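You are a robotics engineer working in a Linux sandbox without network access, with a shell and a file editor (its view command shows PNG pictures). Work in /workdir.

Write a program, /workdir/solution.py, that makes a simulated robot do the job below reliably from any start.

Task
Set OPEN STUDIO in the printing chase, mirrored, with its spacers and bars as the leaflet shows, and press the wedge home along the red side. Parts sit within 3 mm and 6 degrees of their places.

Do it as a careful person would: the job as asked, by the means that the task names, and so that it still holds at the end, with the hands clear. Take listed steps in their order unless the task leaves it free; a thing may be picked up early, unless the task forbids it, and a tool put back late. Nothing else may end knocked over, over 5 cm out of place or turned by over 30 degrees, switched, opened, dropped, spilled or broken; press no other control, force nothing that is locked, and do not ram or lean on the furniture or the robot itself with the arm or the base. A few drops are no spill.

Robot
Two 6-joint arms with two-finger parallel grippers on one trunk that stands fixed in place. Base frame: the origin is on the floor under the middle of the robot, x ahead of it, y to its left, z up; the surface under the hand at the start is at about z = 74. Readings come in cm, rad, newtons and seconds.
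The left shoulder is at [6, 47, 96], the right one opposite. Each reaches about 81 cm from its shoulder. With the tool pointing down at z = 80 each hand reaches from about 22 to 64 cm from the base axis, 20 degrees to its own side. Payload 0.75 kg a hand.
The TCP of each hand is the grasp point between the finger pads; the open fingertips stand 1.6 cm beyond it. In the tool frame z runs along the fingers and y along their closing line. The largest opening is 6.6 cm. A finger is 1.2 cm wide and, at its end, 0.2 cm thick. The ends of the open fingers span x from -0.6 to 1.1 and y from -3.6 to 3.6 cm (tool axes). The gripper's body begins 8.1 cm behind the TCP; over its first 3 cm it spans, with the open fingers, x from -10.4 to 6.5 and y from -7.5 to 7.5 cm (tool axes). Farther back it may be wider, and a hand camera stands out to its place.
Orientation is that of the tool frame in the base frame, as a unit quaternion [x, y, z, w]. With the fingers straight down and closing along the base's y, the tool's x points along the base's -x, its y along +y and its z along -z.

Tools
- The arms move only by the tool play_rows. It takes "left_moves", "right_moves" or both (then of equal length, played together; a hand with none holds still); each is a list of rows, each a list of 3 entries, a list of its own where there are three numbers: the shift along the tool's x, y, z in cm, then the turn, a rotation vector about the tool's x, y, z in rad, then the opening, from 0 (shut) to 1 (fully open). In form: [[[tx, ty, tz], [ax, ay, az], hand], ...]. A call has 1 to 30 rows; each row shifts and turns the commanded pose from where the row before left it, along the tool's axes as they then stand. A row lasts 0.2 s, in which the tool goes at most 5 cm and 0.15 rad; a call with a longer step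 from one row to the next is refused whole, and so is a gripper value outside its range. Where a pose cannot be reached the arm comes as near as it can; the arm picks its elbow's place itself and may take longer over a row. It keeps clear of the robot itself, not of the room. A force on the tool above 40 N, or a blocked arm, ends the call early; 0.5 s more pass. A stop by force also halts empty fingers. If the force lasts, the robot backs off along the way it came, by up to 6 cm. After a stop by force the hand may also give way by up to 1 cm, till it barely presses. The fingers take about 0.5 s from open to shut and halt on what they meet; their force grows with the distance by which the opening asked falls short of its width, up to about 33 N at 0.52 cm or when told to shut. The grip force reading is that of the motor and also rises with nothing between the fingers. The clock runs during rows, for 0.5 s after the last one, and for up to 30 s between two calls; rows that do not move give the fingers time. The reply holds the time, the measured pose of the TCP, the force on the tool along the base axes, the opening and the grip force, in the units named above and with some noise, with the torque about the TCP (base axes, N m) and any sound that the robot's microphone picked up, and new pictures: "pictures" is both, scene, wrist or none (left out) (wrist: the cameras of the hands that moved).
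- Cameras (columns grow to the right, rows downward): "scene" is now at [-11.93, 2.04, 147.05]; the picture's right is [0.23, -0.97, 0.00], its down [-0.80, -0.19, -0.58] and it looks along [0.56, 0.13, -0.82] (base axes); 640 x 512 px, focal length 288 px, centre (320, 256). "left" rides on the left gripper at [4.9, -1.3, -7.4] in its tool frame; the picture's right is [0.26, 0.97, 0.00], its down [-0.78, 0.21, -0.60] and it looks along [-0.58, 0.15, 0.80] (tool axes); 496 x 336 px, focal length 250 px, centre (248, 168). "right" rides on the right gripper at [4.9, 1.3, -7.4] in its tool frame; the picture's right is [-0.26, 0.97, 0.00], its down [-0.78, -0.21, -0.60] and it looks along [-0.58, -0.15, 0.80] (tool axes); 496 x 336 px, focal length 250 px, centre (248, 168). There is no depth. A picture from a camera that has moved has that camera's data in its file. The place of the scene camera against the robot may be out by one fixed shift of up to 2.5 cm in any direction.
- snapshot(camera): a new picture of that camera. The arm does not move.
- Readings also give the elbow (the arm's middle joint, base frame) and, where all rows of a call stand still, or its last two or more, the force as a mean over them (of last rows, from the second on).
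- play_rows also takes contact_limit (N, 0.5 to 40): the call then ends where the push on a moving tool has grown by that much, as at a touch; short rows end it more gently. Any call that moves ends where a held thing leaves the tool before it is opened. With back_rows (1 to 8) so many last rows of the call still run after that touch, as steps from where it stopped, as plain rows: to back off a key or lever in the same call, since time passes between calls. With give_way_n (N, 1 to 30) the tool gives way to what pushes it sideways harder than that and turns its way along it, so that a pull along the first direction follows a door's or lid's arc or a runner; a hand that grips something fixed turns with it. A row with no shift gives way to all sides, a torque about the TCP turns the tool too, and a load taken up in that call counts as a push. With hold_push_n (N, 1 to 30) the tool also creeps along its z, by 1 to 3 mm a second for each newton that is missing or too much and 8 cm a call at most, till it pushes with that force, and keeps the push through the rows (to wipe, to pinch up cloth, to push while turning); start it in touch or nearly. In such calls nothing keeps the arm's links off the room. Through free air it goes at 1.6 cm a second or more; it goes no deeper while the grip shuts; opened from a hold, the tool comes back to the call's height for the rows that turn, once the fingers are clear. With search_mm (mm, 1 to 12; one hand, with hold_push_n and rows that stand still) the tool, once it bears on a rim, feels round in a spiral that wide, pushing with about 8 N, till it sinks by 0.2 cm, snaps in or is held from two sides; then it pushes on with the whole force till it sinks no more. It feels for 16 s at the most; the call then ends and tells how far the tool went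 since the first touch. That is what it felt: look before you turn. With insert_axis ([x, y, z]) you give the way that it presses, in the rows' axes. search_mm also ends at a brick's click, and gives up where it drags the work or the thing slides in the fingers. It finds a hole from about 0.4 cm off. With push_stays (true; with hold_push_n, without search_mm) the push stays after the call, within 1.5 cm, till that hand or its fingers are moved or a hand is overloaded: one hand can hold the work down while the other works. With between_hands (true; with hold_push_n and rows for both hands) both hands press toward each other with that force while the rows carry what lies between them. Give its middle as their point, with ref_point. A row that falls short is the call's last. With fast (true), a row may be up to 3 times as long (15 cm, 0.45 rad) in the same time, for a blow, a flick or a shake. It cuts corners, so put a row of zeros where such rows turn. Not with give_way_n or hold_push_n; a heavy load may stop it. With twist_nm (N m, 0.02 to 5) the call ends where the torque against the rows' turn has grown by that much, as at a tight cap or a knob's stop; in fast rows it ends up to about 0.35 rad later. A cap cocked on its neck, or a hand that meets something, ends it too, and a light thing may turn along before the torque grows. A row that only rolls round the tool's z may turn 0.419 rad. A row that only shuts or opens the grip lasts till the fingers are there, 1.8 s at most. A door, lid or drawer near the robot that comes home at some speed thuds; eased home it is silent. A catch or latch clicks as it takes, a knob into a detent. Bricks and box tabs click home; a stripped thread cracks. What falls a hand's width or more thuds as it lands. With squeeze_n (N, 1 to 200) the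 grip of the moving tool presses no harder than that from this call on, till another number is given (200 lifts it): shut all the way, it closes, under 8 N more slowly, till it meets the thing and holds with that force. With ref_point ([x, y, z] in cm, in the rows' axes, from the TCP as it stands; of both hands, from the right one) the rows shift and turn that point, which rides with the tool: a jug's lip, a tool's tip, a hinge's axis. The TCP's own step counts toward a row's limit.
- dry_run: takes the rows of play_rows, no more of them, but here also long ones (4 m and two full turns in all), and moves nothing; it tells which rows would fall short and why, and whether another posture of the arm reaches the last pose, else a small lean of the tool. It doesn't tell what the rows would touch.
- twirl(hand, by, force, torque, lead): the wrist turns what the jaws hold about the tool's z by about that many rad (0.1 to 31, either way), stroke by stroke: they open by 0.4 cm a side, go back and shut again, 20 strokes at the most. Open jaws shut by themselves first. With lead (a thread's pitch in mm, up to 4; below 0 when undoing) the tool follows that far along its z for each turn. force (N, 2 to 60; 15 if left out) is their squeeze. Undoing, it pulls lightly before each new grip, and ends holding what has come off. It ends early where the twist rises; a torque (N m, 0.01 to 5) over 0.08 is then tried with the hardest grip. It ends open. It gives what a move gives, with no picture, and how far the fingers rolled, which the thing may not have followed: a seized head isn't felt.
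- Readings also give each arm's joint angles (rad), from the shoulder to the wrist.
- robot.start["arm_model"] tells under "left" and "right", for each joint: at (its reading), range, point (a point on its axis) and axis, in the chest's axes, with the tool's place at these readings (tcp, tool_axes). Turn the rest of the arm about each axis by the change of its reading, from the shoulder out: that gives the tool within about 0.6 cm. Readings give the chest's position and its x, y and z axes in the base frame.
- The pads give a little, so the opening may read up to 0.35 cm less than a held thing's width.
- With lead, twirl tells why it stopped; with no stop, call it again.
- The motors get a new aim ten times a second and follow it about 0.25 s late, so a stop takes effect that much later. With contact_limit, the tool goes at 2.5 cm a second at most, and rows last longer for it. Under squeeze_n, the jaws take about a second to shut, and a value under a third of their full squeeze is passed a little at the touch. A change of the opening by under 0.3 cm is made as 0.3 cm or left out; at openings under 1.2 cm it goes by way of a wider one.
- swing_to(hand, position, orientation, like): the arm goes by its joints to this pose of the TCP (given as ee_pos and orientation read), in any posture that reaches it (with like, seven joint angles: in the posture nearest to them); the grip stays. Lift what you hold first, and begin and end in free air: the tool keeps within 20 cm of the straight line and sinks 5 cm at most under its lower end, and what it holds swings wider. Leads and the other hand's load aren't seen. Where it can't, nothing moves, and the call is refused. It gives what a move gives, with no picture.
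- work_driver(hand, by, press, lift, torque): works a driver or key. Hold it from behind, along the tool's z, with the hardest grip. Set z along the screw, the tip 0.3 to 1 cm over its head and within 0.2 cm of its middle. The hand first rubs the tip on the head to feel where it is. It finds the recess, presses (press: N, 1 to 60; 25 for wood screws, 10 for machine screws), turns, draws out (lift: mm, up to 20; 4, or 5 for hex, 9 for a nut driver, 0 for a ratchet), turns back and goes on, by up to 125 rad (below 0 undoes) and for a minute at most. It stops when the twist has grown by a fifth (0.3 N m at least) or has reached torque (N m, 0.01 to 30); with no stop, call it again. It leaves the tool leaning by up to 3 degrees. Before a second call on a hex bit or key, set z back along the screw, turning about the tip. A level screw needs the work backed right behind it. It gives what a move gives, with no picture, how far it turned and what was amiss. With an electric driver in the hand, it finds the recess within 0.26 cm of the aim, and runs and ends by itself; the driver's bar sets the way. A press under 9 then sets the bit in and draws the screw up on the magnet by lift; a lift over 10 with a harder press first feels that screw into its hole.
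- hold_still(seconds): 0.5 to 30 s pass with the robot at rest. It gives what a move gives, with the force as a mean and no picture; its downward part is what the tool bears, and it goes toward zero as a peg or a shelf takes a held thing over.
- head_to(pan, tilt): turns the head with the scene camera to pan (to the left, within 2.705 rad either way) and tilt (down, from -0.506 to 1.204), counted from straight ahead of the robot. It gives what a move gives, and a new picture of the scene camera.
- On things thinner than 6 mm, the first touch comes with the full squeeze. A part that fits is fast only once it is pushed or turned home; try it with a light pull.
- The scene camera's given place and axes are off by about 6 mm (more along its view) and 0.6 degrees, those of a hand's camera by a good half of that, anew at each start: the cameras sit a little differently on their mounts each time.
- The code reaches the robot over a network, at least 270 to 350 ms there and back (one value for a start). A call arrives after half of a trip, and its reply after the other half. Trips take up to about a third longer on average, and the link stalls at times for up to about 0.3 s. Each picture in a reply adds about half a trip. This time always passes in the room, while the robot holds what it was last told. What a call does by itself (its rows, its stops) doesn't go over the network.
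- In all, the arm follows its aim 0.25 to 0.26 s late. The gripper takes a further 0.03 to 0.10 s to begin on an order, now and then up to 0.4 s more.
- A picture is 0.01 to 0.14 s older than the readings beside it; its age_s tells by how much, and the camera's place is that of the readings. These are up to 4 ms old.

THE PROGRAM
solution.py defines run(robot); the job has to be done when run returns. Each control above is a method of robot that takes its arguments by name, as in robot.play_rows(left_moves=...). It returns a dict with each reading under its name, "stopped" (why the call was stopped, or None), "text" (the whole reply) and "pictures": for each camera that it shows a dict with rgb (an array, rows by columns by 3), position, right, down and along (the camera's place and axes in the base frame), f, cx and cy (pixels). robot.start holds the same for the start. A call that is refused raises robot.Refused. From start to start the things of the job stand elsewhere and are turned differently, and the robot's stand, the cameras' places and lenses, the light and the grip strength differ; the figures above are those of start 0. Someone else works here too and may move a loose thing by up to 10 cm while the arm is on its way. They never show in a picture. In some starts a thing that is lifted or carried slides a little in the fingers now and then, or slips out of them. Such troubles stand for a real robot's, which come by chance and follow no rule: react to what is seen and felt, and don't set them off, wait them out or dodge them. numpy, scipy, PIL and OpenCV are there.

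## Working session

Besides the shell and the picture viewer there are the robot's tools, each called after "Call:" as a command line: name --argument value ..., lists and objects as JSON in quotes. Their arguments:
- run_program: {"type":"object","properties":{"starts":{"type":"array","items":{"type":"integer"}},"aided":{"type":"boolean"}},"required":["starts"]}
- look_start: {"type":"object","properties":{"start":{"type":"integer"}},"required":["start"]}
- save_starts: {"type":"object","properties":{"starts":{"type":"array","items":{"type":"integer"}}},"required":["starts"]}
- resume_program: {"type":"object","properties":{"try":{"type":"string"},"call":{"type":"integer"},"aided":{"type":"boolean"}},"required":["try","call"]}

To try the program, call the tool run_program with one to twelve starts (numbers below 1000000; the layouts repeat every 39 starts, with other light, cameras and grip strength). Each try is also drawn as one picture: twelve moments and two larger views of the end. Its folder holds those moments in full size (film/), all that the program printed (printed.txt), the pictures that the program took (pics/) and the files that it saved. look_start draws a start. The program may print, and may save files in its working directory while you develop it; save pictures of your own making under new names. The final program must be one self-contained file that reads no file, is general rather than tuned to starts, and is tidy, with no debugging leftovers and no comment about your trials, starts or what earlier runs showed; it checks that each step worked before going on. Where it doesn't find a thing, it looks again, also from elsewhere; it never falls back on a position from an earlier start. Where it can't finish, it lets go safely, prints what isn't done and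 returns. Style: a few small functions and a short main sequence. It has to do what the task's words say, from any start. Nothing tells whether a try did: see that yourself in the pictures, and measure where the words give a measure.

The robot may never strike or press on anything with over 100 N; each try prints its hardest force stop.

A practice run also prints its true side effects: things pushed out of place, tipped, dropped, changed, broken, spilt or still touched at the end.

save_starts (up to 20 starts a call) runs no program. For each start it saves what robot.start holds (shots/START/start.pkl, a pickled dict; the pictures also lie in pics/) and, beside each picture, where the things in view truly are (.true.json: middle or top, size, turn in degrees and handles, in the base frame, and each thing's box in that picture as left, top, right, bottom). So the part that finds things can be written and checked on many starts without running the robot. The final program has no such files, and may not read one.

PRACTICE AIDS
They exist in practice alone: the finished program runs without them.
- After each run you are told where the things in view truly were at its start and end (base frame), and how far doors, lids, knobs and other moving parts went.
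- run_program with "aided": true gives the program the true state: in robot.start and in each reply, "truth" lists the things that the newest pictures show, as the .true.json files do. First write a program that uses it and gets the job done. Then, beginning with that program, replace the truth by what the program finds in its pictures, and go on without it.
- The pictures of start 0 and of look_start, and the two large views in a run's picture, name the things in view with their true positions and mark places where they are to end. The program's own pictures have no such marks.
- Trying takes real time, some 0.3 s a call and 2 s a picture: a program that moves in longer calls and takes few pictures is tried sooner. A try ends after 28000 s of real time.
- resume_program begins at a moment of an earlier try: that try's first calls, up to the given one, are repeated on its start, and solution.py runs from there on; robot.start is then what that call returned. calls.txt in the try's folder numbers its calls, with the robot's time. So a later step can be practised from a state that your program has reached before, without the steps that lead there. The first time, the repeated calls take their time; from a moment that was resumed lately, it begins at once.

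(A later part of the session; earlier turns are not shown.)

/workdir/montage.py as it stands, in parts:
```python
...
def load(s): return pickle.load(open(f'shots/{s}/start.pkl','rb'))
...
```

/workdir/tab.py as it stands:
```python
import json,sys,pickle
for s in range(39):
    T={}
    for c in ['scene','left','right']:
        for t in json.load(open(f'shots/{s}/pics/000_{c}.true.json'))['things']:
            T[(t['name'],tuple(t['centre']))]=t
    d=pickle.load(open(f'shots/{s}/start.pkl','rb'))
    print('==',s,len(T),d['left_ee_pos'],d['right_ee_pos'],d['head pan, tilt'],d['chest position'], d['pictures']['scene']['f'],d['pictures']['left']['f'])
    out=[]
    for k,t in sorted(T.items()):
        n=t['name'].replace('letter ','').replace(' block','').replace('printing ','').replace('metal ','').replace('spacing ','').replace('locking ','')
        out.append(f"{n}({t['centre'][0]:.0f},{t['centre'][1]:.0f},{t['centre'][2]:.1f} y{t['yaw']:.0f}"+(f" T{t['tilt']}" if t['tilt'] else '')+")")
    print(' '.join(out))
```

View /workdir/v/b.png

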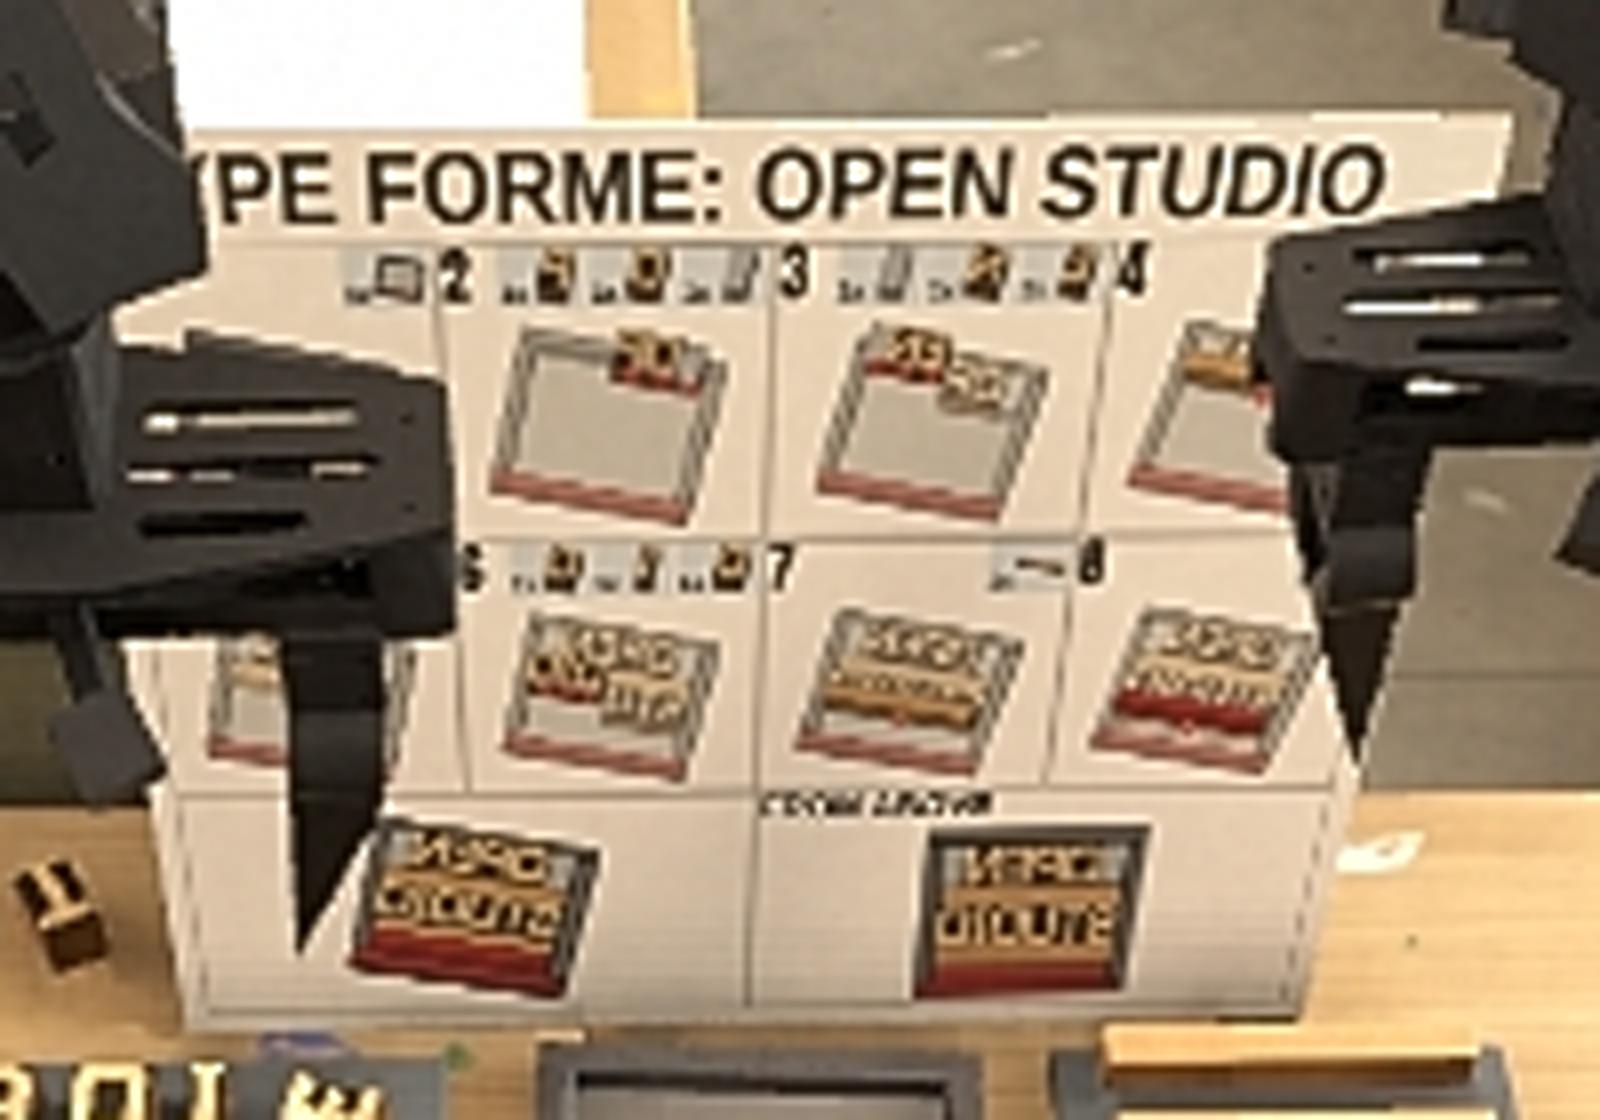

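```bash
cd /workdir
cat > solution.py <<'E'
import numpy as np, pickle
from scipy.spatial.transform import Rotation as Rot
LOG=[]
def pose(r,h): return np.array(r[h+'_ee_pos']), Rot.from_quat(r[h+'_orientation'])
def down(yaw=0,pitch=0,roll=0):
    return Rot.from_euler('z',yaw,degrees=True)*Rot.from_euler('y',-pitch,degrees=True)*Rot.from_euler('x',roll,degrees=True)*Rot.from_quat([0,1,0,0])
class Arm:
    def __init__(s,robot,h):
        s.robot=robot;s.h=h;s.p,s.R=pose(robot.start,h);s.g=1.0;s.r=robot.start
    def go(s,p,R,g=None,still=2,**kw):
        if g is not None: s.g=g
        p=np.array(p,float)
        rv=(s.R.inv()*R).as_rotvec()
        n=int(max(1,np.ceil(np.linalg.norm(p-s.p)/3),np.ceil(np.linalg.norm(rv)/0.14)))
        rows=[];Rc=s.R
        for i in range(n):
            rows.append([Rc.inv().apply((p-s.p)/n).tolist(),(rv/n).tolist(),s.g]);Rc=Rc*Rot.from_rotvec(rv/n)
        rows+= [[[0,0,0],[0,0,0],s.g]]*still
        r=s.robot.play_rows(**{s.h+'_moves':rows},**kw)
        s.p,s.R=p,R;s.r=r
        q,Q=pose(r,s.h)
        print(s.h,'cmd',p.round(2),'err',(q-p).round(2),np.degrees((Q*R.inv()).as_rotvec()).round(2),r['stopped'],r[s.h+'_wrist_force'],r['clock'])
        LOG.append(r)
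        return r
def run(robot):
    print([k for k in dir(robot) if not k.startswith('_')])
    L=Arm(robot,'left');R=Arm(robot,'right')
    r=R.go([35,-30,100],down(0))
    print(r['text']);print(r.keys())
    for p,o in [([42,4,100],down(0,40)),([48,4,95],down(0,40)),([50,10,100],down(0,40)),([50,10,90],down(0,40)),([50,-3,90],down(0,40)),([50,-3,100],down(0,40)),([50,4,84],down(0,30)),
      ([48,4,84],down(0,0)),([50,4,84],down(0,-30)),([48,22,82],down(0,0)),([55,25,82],down(0,0)),([50,25,90],down(0,-25))]:
        r=L.go(p,o,pictures='wrist')
    print(r['text'])
    r=L.go([35,35,100],down(0),g=0,pictures='both')
    for p,o in [([45,-15,90],down(0,0)),([45,-15,81],down(0,0)),([50,-20,81],down(0,0)),([50,-20,81],down(70,0)),([50,-26,81],down(90,0))]:
        r=R.go(p,o,pictures='wrist')
    r=R.go([35,-35,100],down(0),g=0.3,pictures='both')
    print(r['truth'])
    LOG.append(robot.head_to(pan=0.1,tilt=0.85))
    pickle.dump(LOG,open('log.pkl','wb'))
E
```

```text
(no output)
```

Call:
run_program --starts '[0]' --aided true

```text
start 0: the program ran to its end; ended at 48 s after 21 calls; force stops 0; side effects: none; picture: runs/004_start0/film.png
truly, at the start (base frame, cm): printing chase middle [52.2, 4.0, 74.8], turned -90.0 degrees; metal spacer middle [46.2, -11.7, 75.6], turned 0.0 degrees; letter o block middle [55.9, 27.0, 76.0], turned -90.0 degrees; letter p block middle [39.8, 17.9, 75.2], turned 123.0 degrees; letter e block middle [55.9, 20.5, 76.0], turned -90.0 degrees; letter n block middle [43.5, 36.7, 75.6], turned 96.0 degrees; metal spacer middle [42.8, -19.7, 74.9], turned 58.0 degrees; spacing bar middle [58.4, -15.7, 75.6], turned -90.0 degrees; letter s block middle [36.4, 30.4, 75.2], turned -32.0 degrees;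 letter t block middle [66.3, 28.6, 75.2], turned 96.0 degrees; letter u block middle [48.5, 24.2, 76.0], turned -90.0 degrees; letter d block middle [53.8, 43.2, 75.2], turned 140.0 degrees; letter i block middle [55.9, 23.6, 76.0], turned -90.0 degrees; letter o block middle [48.5, 20.5, 76.0], turned -90.0 degrees; spacing bar middle [54.3, -15.7, 75.6], turned -90.0 degrees; locking wedge middle [50.3, -15.7, 76.1], turned -90.0 degrees
truly, at the end (base frame, cm): printing chase middle [50.1, 11.9, 74.8], turned -110.0 degrees; metal spacer middle [46.2, -11.7, 75.6], turned 0.0 degrees; letter o block middle [58.7, 31.6, 76.0], turned -99.0 degrees; letter p block middle [39.8, 17.9, 75.2], turned 123.0 degrees; letter e block middle [57.7, 25.1, 76.0], turned -99.0 degrees; letter n block middle [44.4, 38.9, 75.2], turned 135.0 degrees; metal spacer middle [42.8, -19.7, 74.9], turned 58.0 degrees; spacing bar middle [58.4, -15.7, 75.6], turned -90.0 degrees; letter s block middle [36.4, 30.4, 75.2], turned -32.0 degrees; letter t block middle [66.3, 28.6, 75.2], turned 96.0 degrees; letter u block middle [52.0, 33.1, 76.0], turned -84.0 degrees; letter d block middle [54.1, 44.8, 75.2], turned 166.0 degrees; letter i block middle [58.3, 28.3, 76.0], turned -100.0 degrees; letter o block middle [53.4, 30.5, 76.0], turned -87.0 degrees; spacing bar middle [54.3, -15.7, 75.6], turned -90.0 degrees; locking wedge middle [50.3, -15.7, 76.1], turned -90.0 degrees
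0.34] None [-6.4, -4.7, 1.1] 37.0
right cmd [ 50. -20.  81.] err [-0.07  0.16  0.13] [ 0.6   0.14 -0.36] None [-3.5, -0.5, 1.9] 40.1
right cmd [ 50. -26.  81.] err [-0.23  0.41 -0.93] [ 0.08  1.22 -0.32] None [6.5, 3.5, -3.6] 42.0
right cmd [ 35. -35. 100.] err [ 0.11  0.19 -0.29] [0.57 0.34 0.57] None [5.9, 2.9, 1.0] 45.8
[{'name': 'printing chase', 'centre': [50.1, 11.9, 74.8], 'size': [16.3, 14.3, 1.6], 'yaw': -110.0, 'tilt': 0, 'foot_top_z': [74.0, 75.6]}, {'name': 'metal spacer', 'centre': [46.2, -11.7, 75.6], 'size': [1.8, 3.4, 1.7], 'yaw': 0.0, 'tilt': 0, 'foot_top_z': [74.8, 76.5]}, {'name': 'letter o block', 'centre': [58.7, 31.6, 76.0], 'size': [2.7, 3.4, 2.3], 'yaw': -99.0, 'tilt': 0, 'foot_top_z': [74.8, 77.1]}, {'name': 'letter p block', 'centre': [39.8, 17.9, 75.2], 'size': [2.4, 3.4, 2.3], 'yaw': 123.0, 'tilt': 0, 'foot_top_z': [74.0, 76.3]}, {'name': 'letter e block', 'centre': [57.7, 25.1, 76.0], 'size': [2.1, 3.4, 2.3], 'yaw': -99.0, 'tilt': 0, 'foot_top_z': [74.8, 77.1]}, {'name': 'letter n block', 'centre': [44.4, 38.9, 75.2], 'size': [2.8, 3.4, 2.3], 'yaw': 135.0, 'tilt': 0, 'foot_top_z': [74.0, 76.3]}, {'name': 'metal spacer', 'centre': [42.8, -19.7, 74.9], 'size': [1.8, 3.4, 1.7], 'yaw': 58.0, 'tilt': 90, 'foot_top_z': [74.0, 75.8]}, {'name': 'spacing bar', 'centre': [58.4, -15.7, 75.6], 'size': [13.6, 1.7, 1.7], 'yaw': -90.0, 'tilt': 0, 'foot_top_z': [74.8, 76.5]}, {'name': 'letter s block', 'centre': [36.4, 30.4, 75.2], 'size': [2.2, 3.4, 2.3], 'yaw': -32.0, 'tilt': 0, 'foot_top_z': [74.0, 76.3]}, {'name': 'letter t block', 'centre': [66.3, 28.6, 75.2], 'size': [2.3, 3.4, 2.3], 'yaw': 96.0, 'tilt': 0, 'foot_top_z': [74.0, 76.3]}, {'name': 'letter u block', 'centre': [52.0, 33.1, 76.0], 'size': [2.5, 3.4, 2.3], 'yaw': -84.0, 'tilt': 0, 'foot_top_z':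 [74.8, 77.1]}, {'name': 'letter d block', 'centre': [54.1, 44.8, 75.2], 'size': [2.6, 3.4, 2.3], 'yaw': 166.0, 'tilt': 0, 'foot_top_z': [74.0, 76.3]}, {'name': 'letter i block', 'centre': [58.3, 28.3, 76.0], 'size': [1.3, 3.4, 2.3], 'yaw': -100.0, 'tilt': 0, 'foot_top_z': [74.8, 77.1]}, {'name': 'letter o block', 'centre': [53.4, 30.5, 76.0], 'size': [2.7, 3.4, 2.3], 'yaw': -87.0, 'tilt': 0, 'foot_top_z': [74.8, 77.1]}, {'name': 'spacing bar', 'centre': [54.3, -15.7, 75.6], 'size': [13.6, 1.7, 1.7], 'yaw': -90.0, 'tilt': 0, 'foot_top_z': [74.8, 76.5]}, {'name': 'locking wedge', 'centre': [50.3, -15.7, 76.1], 'size': [13.6, 1.4, 2.7], 'yaw': -90.0, 'tilt': 0, 'foot_top_z': [74.8, 77.5]}]
```

```bash
cd /workdir; ls runs/004_start0 runs/004_start0/pics | head -70; cut -c1-300 runs/004_start0/printed.txt | head -90; cat runs/004_start0/calls.txt | cut -c1-200
```

```text
runs/004_start0:
calls.txt
film
film.png
log.pkl
pics
printed.txt
solution.py

runs/004_start0/pics:
000_left.json
000_left.png
000_right.json
000_right.png
000_scene.json
000_scene.png
002_left.json
002_left.png
003_left.json
003_left.png
005_left.json
005_left.png
006_left.json
006_left.png
007_left.json
007_left.png
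009_left.json
009_left.png
010_left.json
010_left.png
011_left.json
011_left.png
013_left.json
013_left.png
014_left.json
014_left.png
015_left.json
015_left.png
017_left.json
017_left.png
018_left.json
018_left.png
018_scene.json
018_scene.png
019_right.json
019_right.png
020_right.json
020_right.png
021_right.json
021_right.png
023_right.json
023_right.png
024_right.json
024_right.png
026_right.json
026_right.png
026_scene.json
026_scene.png
027_scene.json
027_scene.png
['Refused', 'start']
right cmd [ 35. -30. 100.] err [ 0.01  0.02 -0.73] [ 0.23  0.46 -0.23] None [4.2, 3.2, 0.0] 2.5
clock: 2.5
left_ee_pos: [32.14, 14.71, 105.34]
left_orientation: [0.003, 1.0, 0.01, -0.008]
left_wrist_force: [-1.8, 2.9, -0.6]
left_mean force: [-1.68, 1.77, -1.15]
left_moment: [-0.1, -0.06, 0.01]
left_width: 6.59
left_finger_force: 0.2
left_joint angles: [0.89, 0.209, 0.0, 1.323, 0.0, 1.635, 0.885]
left_elbow: [13.61, 37.6, 124.11]
right_ee_pos: [35.01, -29.98, 99.27]
right_orientation: [0.002, 1.0, 0.002, -0.004]
right_wrist_force: [4.2, 3.2, 0.0]
right_mean force: [4.43, 3.29, 0.57]
right_moment: [-0.1, 0.04, -0.06]
right_width: 6.59
right_finger_force: 0.0
right_joint angles: [0.525, -0.045, 0.0, 1.852, 0.009, 1.34, 0.527]
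right_elbow: [10.01, -44.7, 126.2]
right joints allow a turn about the tool's z of: [2.443, -3.491]
chest position: [0.01, -0.01, 96.01]
chest axes: [[1.0, 0.0, 0.0], [0.0, 1.0, 0.0], [0.0, 0.0, 1.0]]
head pan, tilt: [0.229, 0.958]
dict_keys(['stopped', 'text', 'clock', 'left_ee_pos', 'left_orientation', 'left_wrist_force', 'left_mean force', 'left_moment', 'left_width', 'left_finger_force', 'left_joint angles', 'left_elbow', 'right_ee_pos', 'right_orientation', 'right_wrist_force', 'right_mean force', 'right_moment', 'right_w
left cmd [ 42.   4. 100.] err [ 0.01  0.44 -0.15] [0.39 0.38 0.26] None [-3.0, 7.3, 0.0] 4.9
left cmd [48.  4. 95.] err [-0.19  0.26 -0.13] [0.1  0.27 0.4 ] None [-4.7, 7.7, -0.9] 6.8
left cmd [ 50.  10. 100.] err [-0.11 -0.15 -1.1 ] [0.35 0.74 0.37] None [6.0, -8.2, 0.0] 8.8
left cmd [50. 10. 90.] err [-0.02 -0.31  0.52] [-0.47 -0.24 -0.05] None [1.7, -2.1, 3.1] 10.9
left cmd [50. -3. 90.] err [ 0.09 -0.25 -0.18] [0.14 0.12 0.29] None [-7.2, 12.2, -0.5] 13.3
left cmd [ 50.  -3. 100.] err [ 0.02 -0.12 -6.89] [0.21 0.12 0.44] None [-4.5, 6.9, 0.1] 14.6
left cmd [50.  4. 84.] err [ 0.09 -0.36 -6.19] [-0.03  0.09  0.11] None [0.2, -1.0, 1.7] 17.2
left cmd [48.  4. 84.] err [-0.22 -0.1  -6.5 ] [0.23 0.34 0.23] None [-9.3, 8.8, 1.5] 19.3
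left cmd [50.  4. 84.] err [-2.17 -0.15 -6.5 ] [  0.06 -29.77   0.22] None [1.9, -2.5, 0.7] 20.5
left cmd [48. 22. 82.] err [-1.81 -6.56 -4.42] [ -6.4  -32.92  -6.05] None [0.9, -21.3, 12.9] 23.3
left cmd [55. 25. 82.] err [-2.07  0.14 -3.8 ] [ -0.35 -29.32   0.58] None [-5.4, 4.6, 1.9] 25.2
left cmd [50. 25. 90.] err [-5.71  0.25 -8.37] [  0.21 -28.55   0.43] None [0.0, 0.8, -4.4] 27.4
clock: 27.4
left_ee_pos: [44.29, 25.25, 81.63]
left_orientation: [-0.004, 0.999, 0.001, 0.031]
left_wrist_force: [0.0, 0.8, -4.4]
left_mean force: [-0.55, 0.14, -3.38]
left_moment: [0.01, -0.04, 0.05]
left_width: 6.59
left_finger_force: 0.1
left_joint angles: [0.532, 0.482, 0.0, 1.742, -0.044, 0.866, 0.567]
left_elbow: [22.5, 37.31, 119.8]
right_ee_pos: [34.93, -30.15, 99.28]
right_orientation: [0.003, 1.0, 0.003, -0.003]
right_wrist_force: [1.3, 1.6, 0.2]
right_mean force: [1.8, 1.22, -0.19]
right_moment: [-0.02, 0.03, -0.05]
right_width: 6.59
right_finger_force: 0.0
right_joint angles: [0.522, -0.051, 0.0, 1.859, 0.009, 1.339, 0.525]
right_elbow: [9.8, -44.8, 126.3]
left joints allow a turn about the tool's z of: [3.491, -2.443]
chest position: [0.01, -0.01, 96.01]
chest axes: [[1.0, 0.0, 0.0], [0.0, 1.0, 0.0], [0.0, 0.0, 1.0]]
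head pan, tilt: [0.229, 0.958]
left cmd [ 35.  35. 100.] err [ -7.57  -0.17 -16.13] [ -0.93 -30.13   0.35] None [4.6, -2.7, -0.6] 30.1
right cmd [ 45. -15.  90.] err [-0.1  -0.13  0.18] [ 0.34  0.34 -0.11] None [-5.4, -5.3, -0.4] 33.0
right cmd [ 45. -15.  81.] err [0.38 0.24 0.67] [ 0.57 -0.23 -0.34] None [0.0, -1.2, 1.5] 35.0
right cmd [ 50. -20.  81.] err [-0.13  0.07  0.18] [ 0.34  0.34 -0.34] None [-6.4, -4.7, 1.1] 37.0
right cmd [ 50. -20.  81.] err [-0.07  0.16  0.13] [ 0.6   0.14 -0.36] None [-3.5, -0.5, 1.9] 40.1
right cmd [ 50. -26.  81.] err [-0.23  0.41 -0.93] [ 0.08  1.22 -0.32] None [6.5, 3.5, -3.6] 42.0
right cmd [ 35. -35. 100.] err [ 0.11  0.19 -0.29] [0.57 0.34 0.57] None [5.9, 2.9, 1.0] 45.8
[{'name': 'printing chase', 'centre': [50.1, 11.9, 74.8], 'size': [16.3, 14.3, 1.6], 'yaw': -110.0, 'tilt': 0, 'foot_top_z': [74.0, 75.6]}, {'name': 'metal spacer', 'centre': [46.2, -11.7, 75.6], 'size': [1.8, 3.4, 1.7], 'yaw': 0.0, 'tilt': 0, 'foot_top_z': [74.8, 76.5]}, {'name': 'letter o block', 
1 2.5 s play_rows
2 4.9 s play_rows
3 6.8 s play_rows
4 8.8 s play_rows
5 10.9 s play_rows
6 13.3 s play_rows
7 14.6 s play_rows
8 17.2 s play_rows
9 19.3 s play_rows
10 20.5 s play_rows
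11 23.3 s play_rows
12 25.2 s play_rows
13 27.4 s play_rows
14 30.1 s play_rows
15 33.0 s play_rows
16 35.0 s play_rows
17 37.0 s play_rows
18 40.1 s play_rows
19 42.0 s play_rows
20 45.8 s play_rows
21 47.5 s head_to
```

View /workdir/runs/004_start0/film.png

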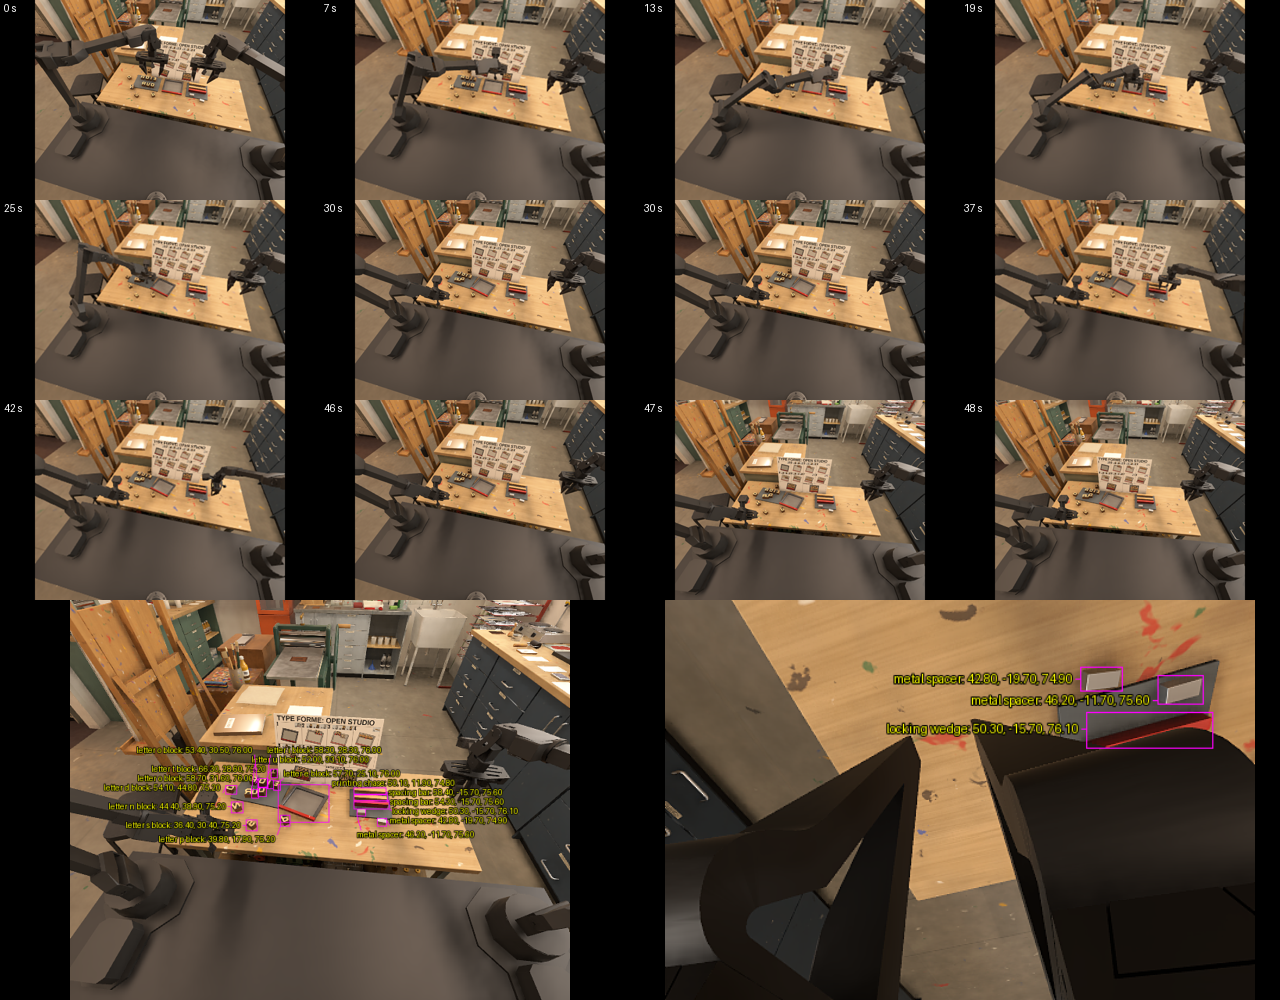

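```bash
cd /workdir; cat > mont.py <<'E'
import sys,cv2,numpy as np
# mont.py out cols scale [rot] files...
out=sys.argv[1];cols=int(sys.argv[2]);sc=float(sys.argv[3]);fs=sys.argv[4:]
rot=fs[0]=='rot'
if rot: fs=fs[1:]
ims=[]
for f in fs:
    im=cv2.imread(f)
    if rot: im=im[::-1,::-1].copy()
    im=cv2.resize(im,None,fx=sc,fy=sc,interpolation=cv2.INTER_CUBIC if sc>1 else cv2.INTER_AREA)
    cv2.putText(im,f.split('/')[-1][:-4],(4,16),0,.55,(0,255,255),1)
    ims.append(im)
H=max(i.shape[0] for i in ims);W=max(i.shape[1] for i in ims)
ims=[cv2.copyMakeBorder(i,0,H-i.shape[0],0,W-i.shape[1],0) for i in ims]
while len(ims)%cols: ims.append(np.zeros_like(ims[0]))
cv2.imwrite(out,np.vstack([np.hstack(ims[i:i+cols]) for i in range(0,len(ims),cols)]))
E
P=runs/004_start0/pics; python3 mont.py v/a.png 2 1.9 rot $P/003_left.png $P/006_left.png $P/007_left.png $P/009_left.png; python3 -c "
import pickle
L=pickle.load(open('runs/004_start0/log.pkl','rb'))
for i in (6,9,10): print(L[i]['text'][:600].split('left_ee_pos')[0]); print(L[i]['text'][-300:]); print('--')
print(L[6].keys())
"
```

```text
clock: 14.6


right_joint angles: [0.524, -0.049, 0.0, 1.857, 0.009, 1.34, 0.525]
right_elbow: [9.91, -44.82, 126.29]
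left joints allow a turn about the tool's z of: [4.014, -2.094]
chest position: [0.01, -0.01, 96.01]
chest axes: [[1.0, 0.0, 0.0], [0.0, 1.0, 0.0], [0.0, 0.0, 1.0]]
head pan, tilt: [0.229, 0.958]
--
clock: 20.5

0
right_joint angles: [0.524, -0.051, 0.0, 1.857, 0.009, 1.34, 0.525]
right_elbow: [9.91, -44.82, 126.29]
left joints allow a turn about the tool's z of: [3.84, -2.269]
chest position: [0.01, -0.01, 96.01]
chest axes: [[1.0, 0.0, 0.0], [0.0, 1.0, 0.0], [0.0, 0.0, 1.0]]
head pan, tilt: [0.229, 0.958]
--
clock: 23.3

 angles: [0.524, -0.051, 0.0, 1.857, 0.009, 1.34, 0.525]
right_elbow: [9.8, -44.8, 126.3]
left joints allow a turn about the tool's z of: [4.538, -1.396]
chest position: [-0.01, -0.05, 96.01]
chest axes: [[1.0, 0.0, 0.0002], [0.0, 1.0, 0.0005], [-0.0002, -0.0005, 1.0]]
head pan, tilt: [0.229, 0.958]
--
dict_keys(['stopped', 'text', 'clock', 'left_ee_pos', 'left_orientation', 'left_wrist_force', 'left_moment', 'left_width', 'left_finger_force', 'left_joint angles', 'left_elbow', 'left hand out of reach, approached as far as the arm can', 'right_ee_pos', 'right_orientation', 'right_wrist_force', 'right_moment', 'right_width', 'right_finger_force', 'right_joint angles', 'right_elbow', "left joints allow a turn about the tool's z of", 'chest position', 'chest axes', 'head pan, tilt', 'truth', 'pictures'])
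```

View /workdir/v/a.png

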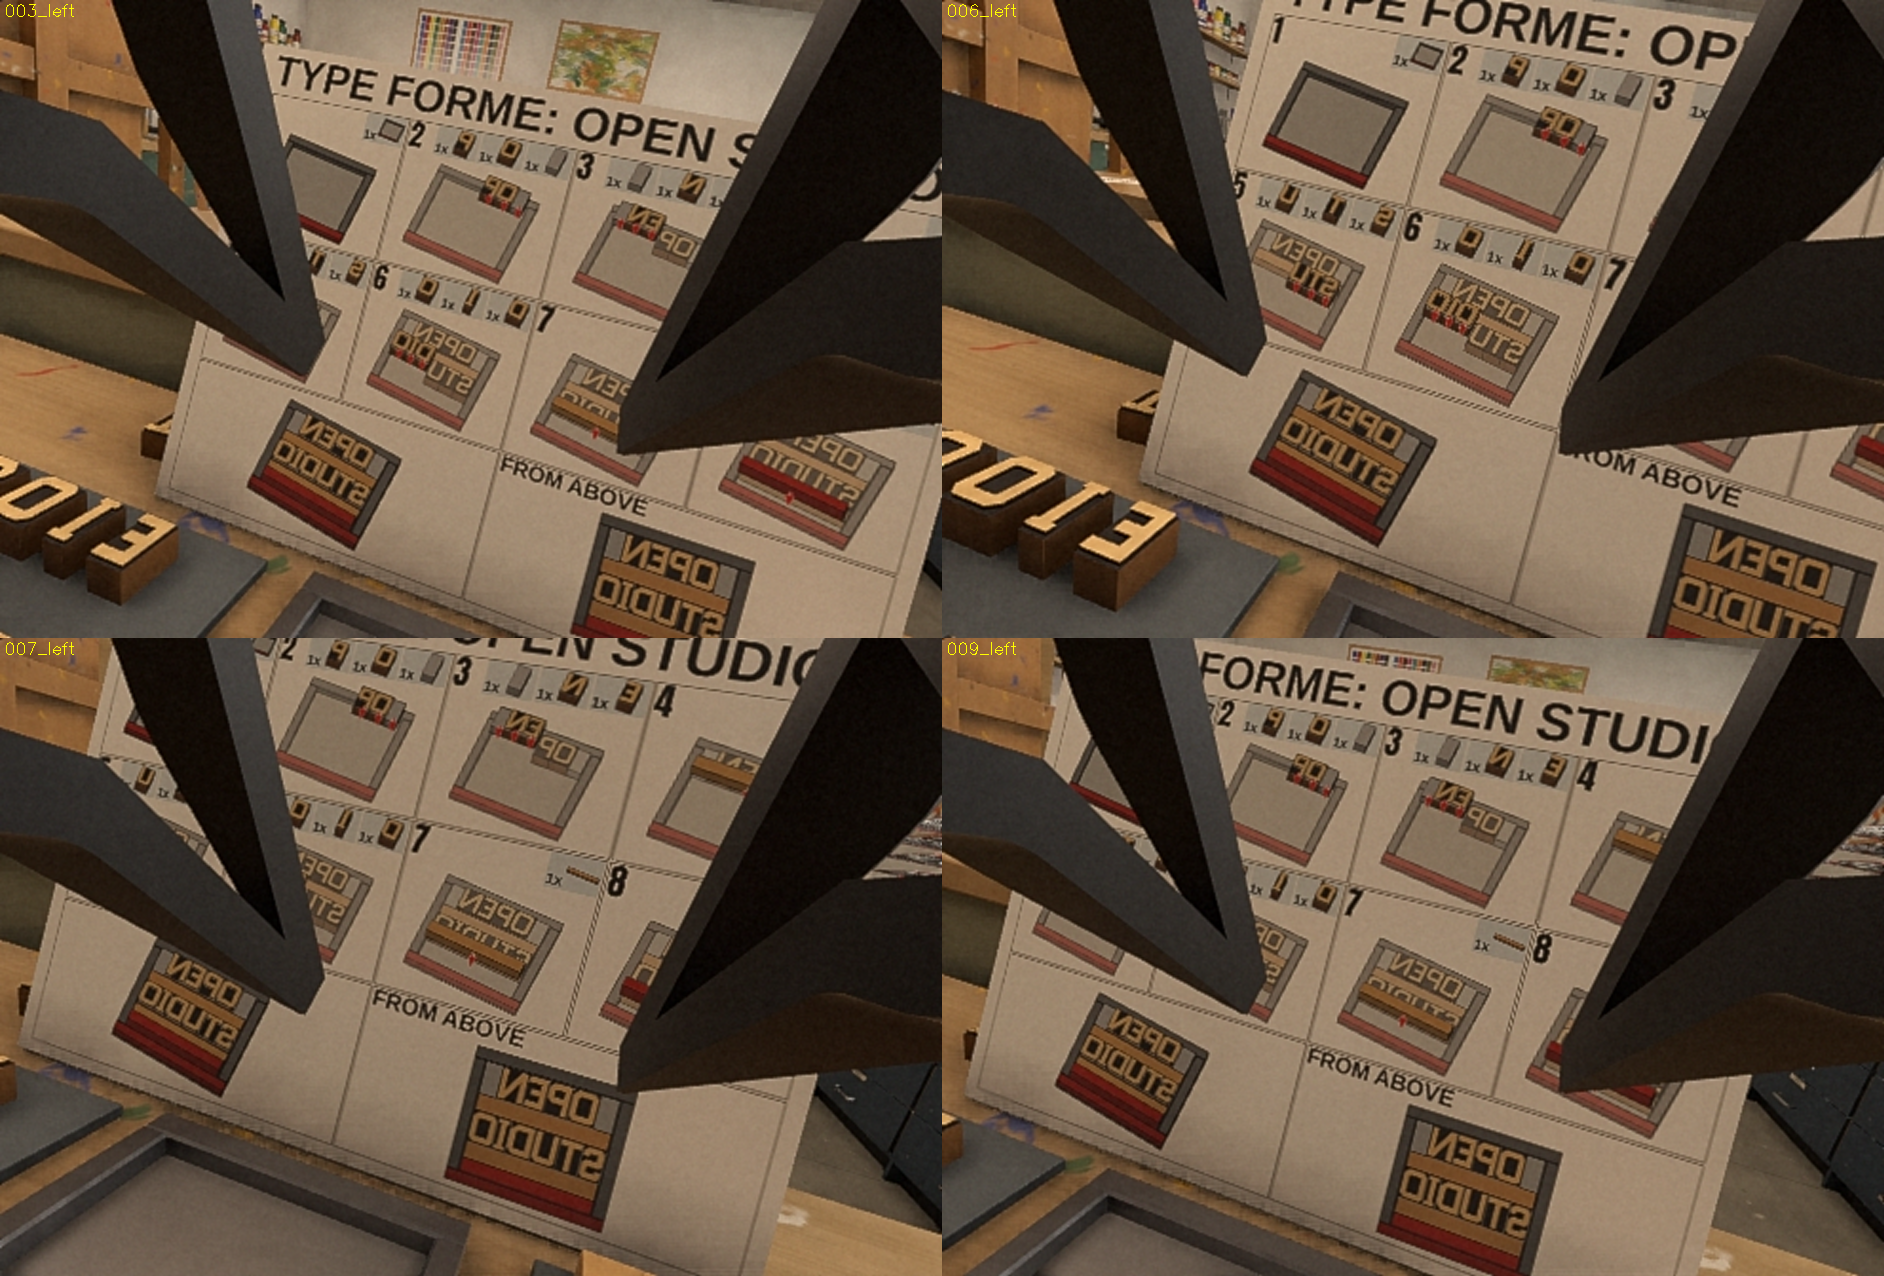

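```bash
cd /workdir; P=runs/004_start0/pics; python3 mont.py v/a.png 2 1.9 rot $P/010_left.png $P/011_left.png $P/020_right.png $P/021_right.png $P/023_right.png $P/024_right.png
```

```text
(no output)
```

View /workdir/v/a.png

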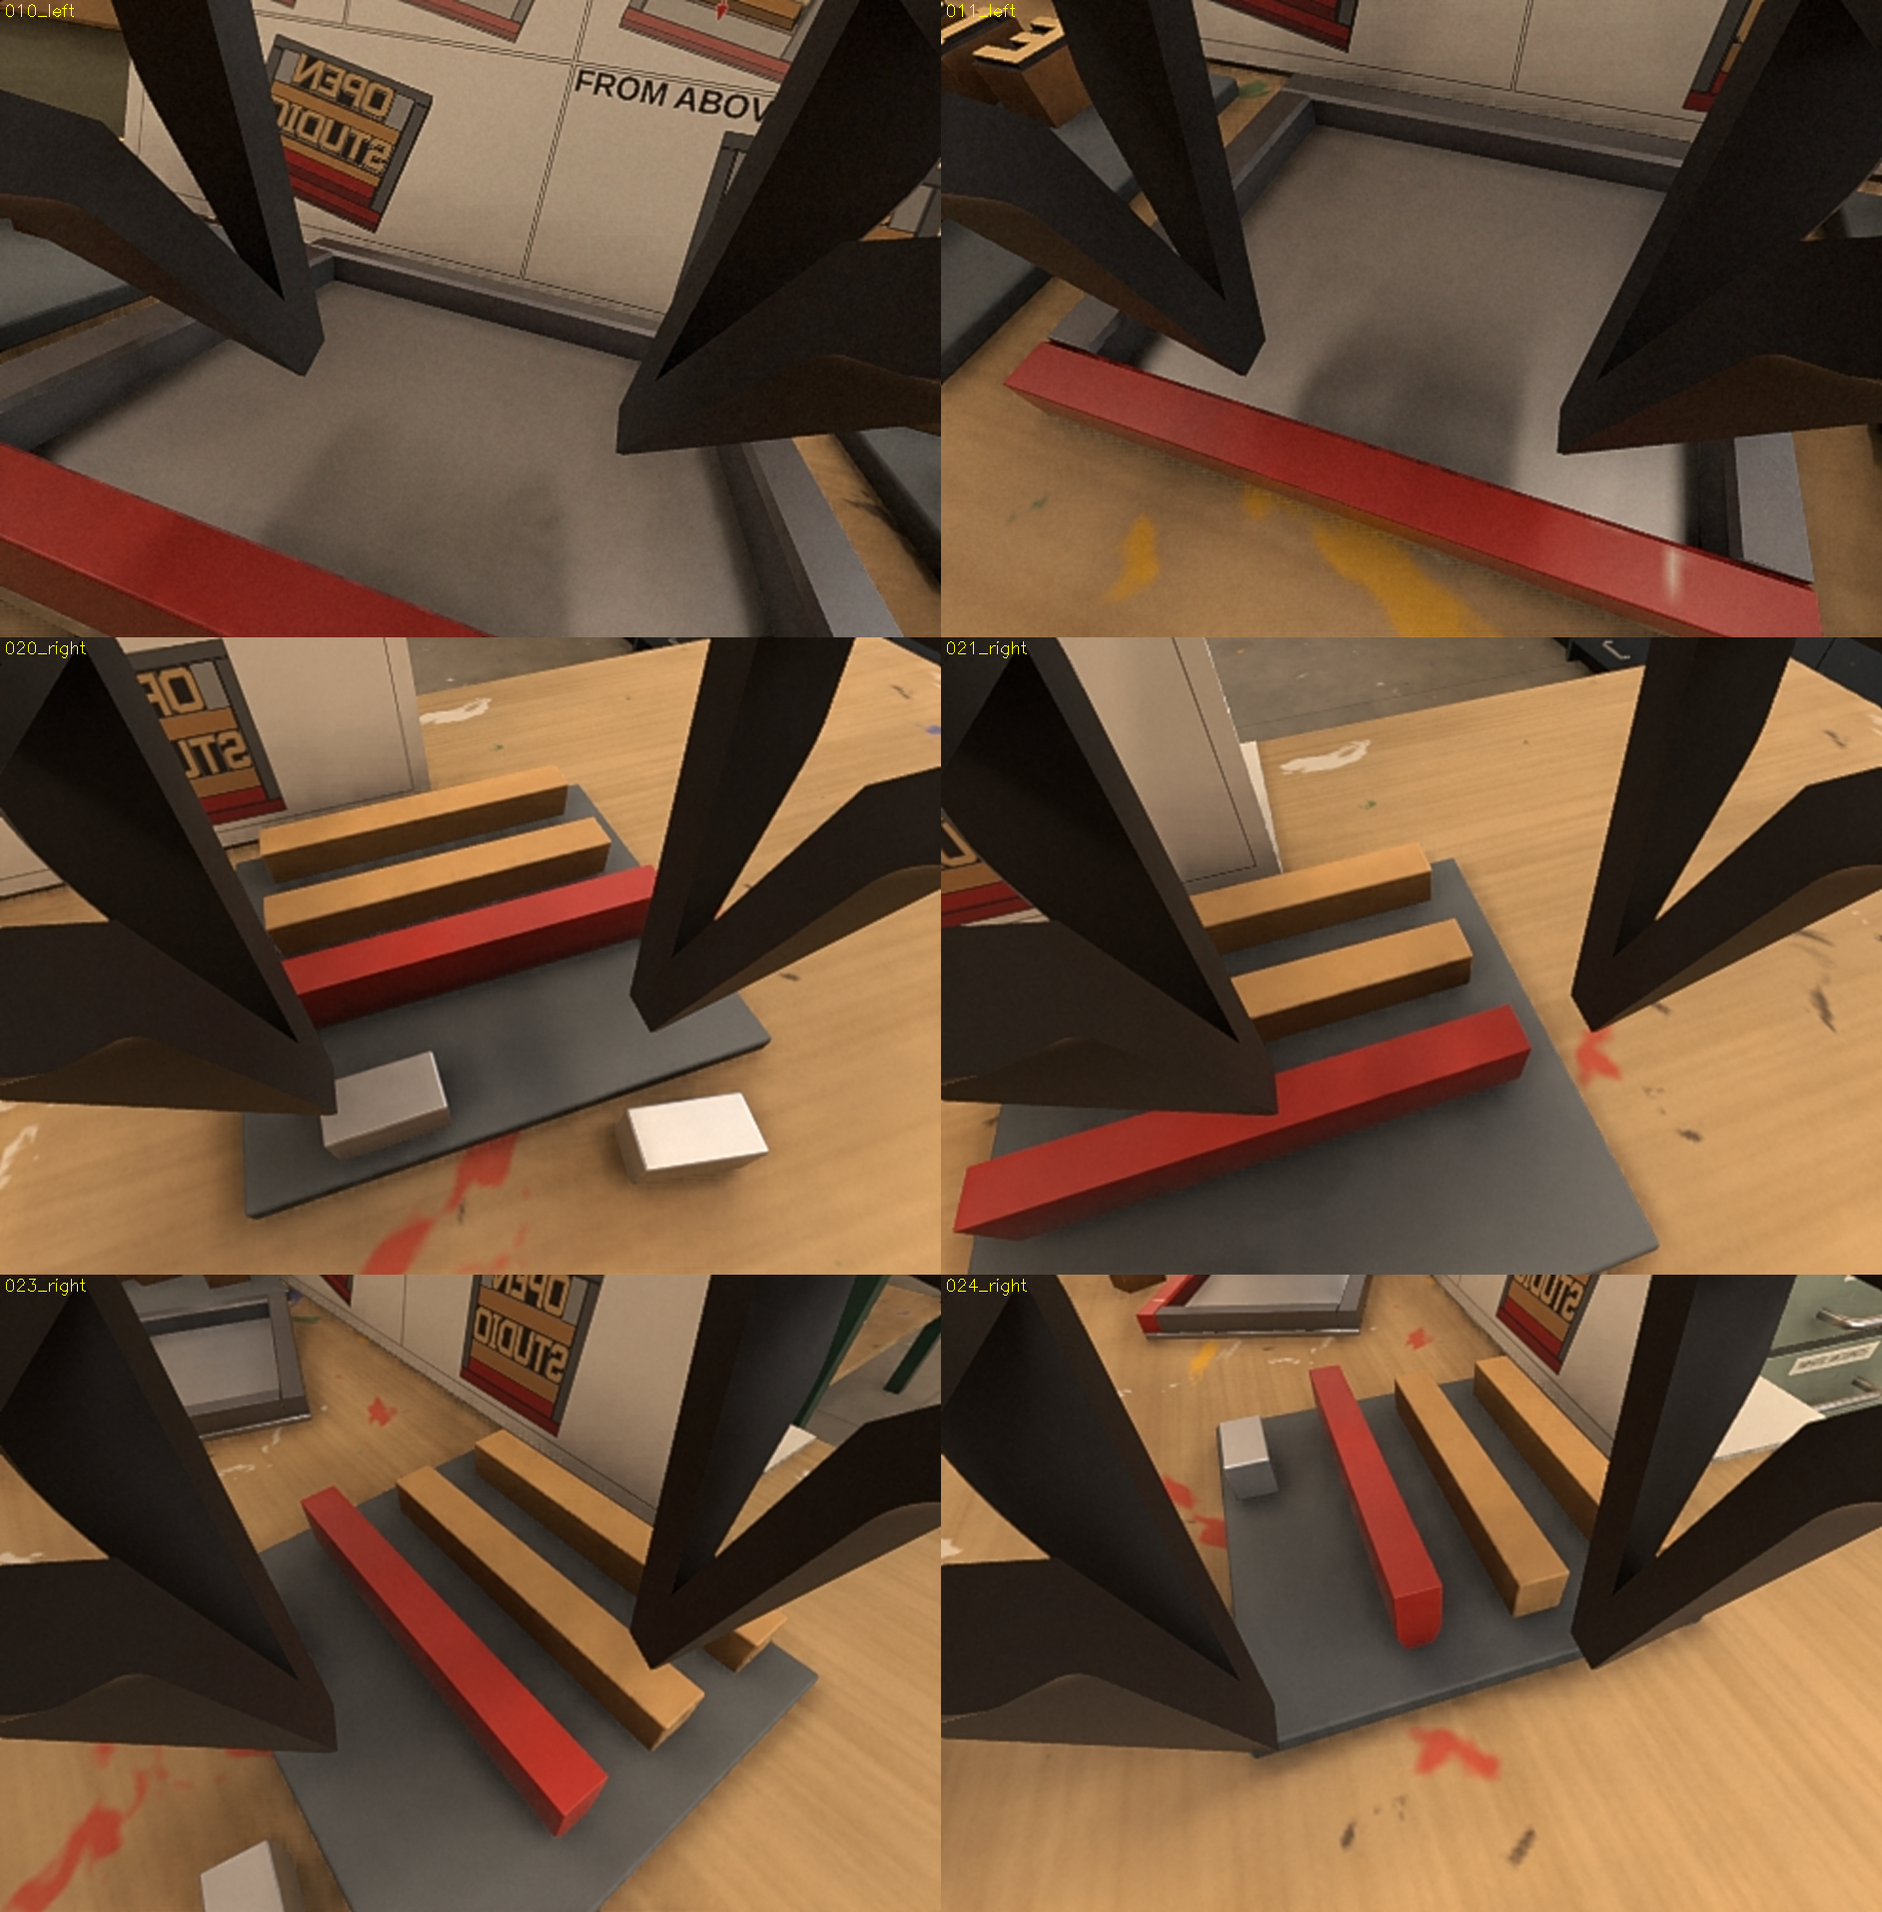

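```bash
cd /workdir; cat > camerr.py <<'E'
import json,pickle,numpy as np,itertools
from scipy.spatial.transform import Rotation as Rot
from scipy.optimize import least_squares
np.set_printoptions(precision=2,suppress=True,linewidth=200)
C=np.array(list(itertools.product([-.5,.5],repeat=3)))
for s in range(0,39,2):
  d=pickle.load(open(f'shots/{s}/start.pkl','rb'))
  line=''
  for c in ['scene','left','right']:
    p=d['pictures'][c];H,W=p['rgb'].shape[:2]
    T=[t for t in json.load(open(f'shots/{s}/pics/000_{c}.true.json'))['things'] if t['tilt']==0]
    T=[t for t in T if t['box'][0]>0 and t['box'][1]>0 and t['box'][2]<W-1 and t['box'][3]<H-1]
    if len(T)<4: line+=f' | {c} few';continue
    R0=np.array([p['right'],p['down'],p['along']]).T
    tcp=np.array(d[c+'_ee_pos']) if c!='scene' else p['position']
    def res(x):
        dR=Rot.from_rotvec(x[3:6]).as_matrix();R=dR@R0;pos=tcp+dR@(p['position']-tcp)+x[:3]
        o=[]
        for t in T:
            X=Rot.from_euler('z',t['yaw'],degrees=True).apply(C*t['size'])+t['centre']
            Y=(X-pos)@R;u=Y[:,:2]/Y[:,2:]*p['f']+[p['cx'],p['cy']]
            o+=list(np.r_[u.min(0),u.max(0)]-t['box'])
        return np.array(o)
    r=least_squares(res,np.zeros(6),loss='soft_l1')
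    line+=f' | {c[0]} n{len(T)} t{r.x[:3]} r{np.degrees(r.x[3:6])} e{np.abs(r.fun).mean():.1f}'
  print(s,line)
E
python3 camerr.py
```

```text
Traceback (most recent call last):
  File "/workdir/camerr.py", line 12, in <module>
    T=[t for t in T if t['box'][0]>0 and t['box'][1]>0 and t['box'][2]<W-1 and t['box'][3]<H-1]
                       ~^^^^^^^
KeyError: 'box'
```

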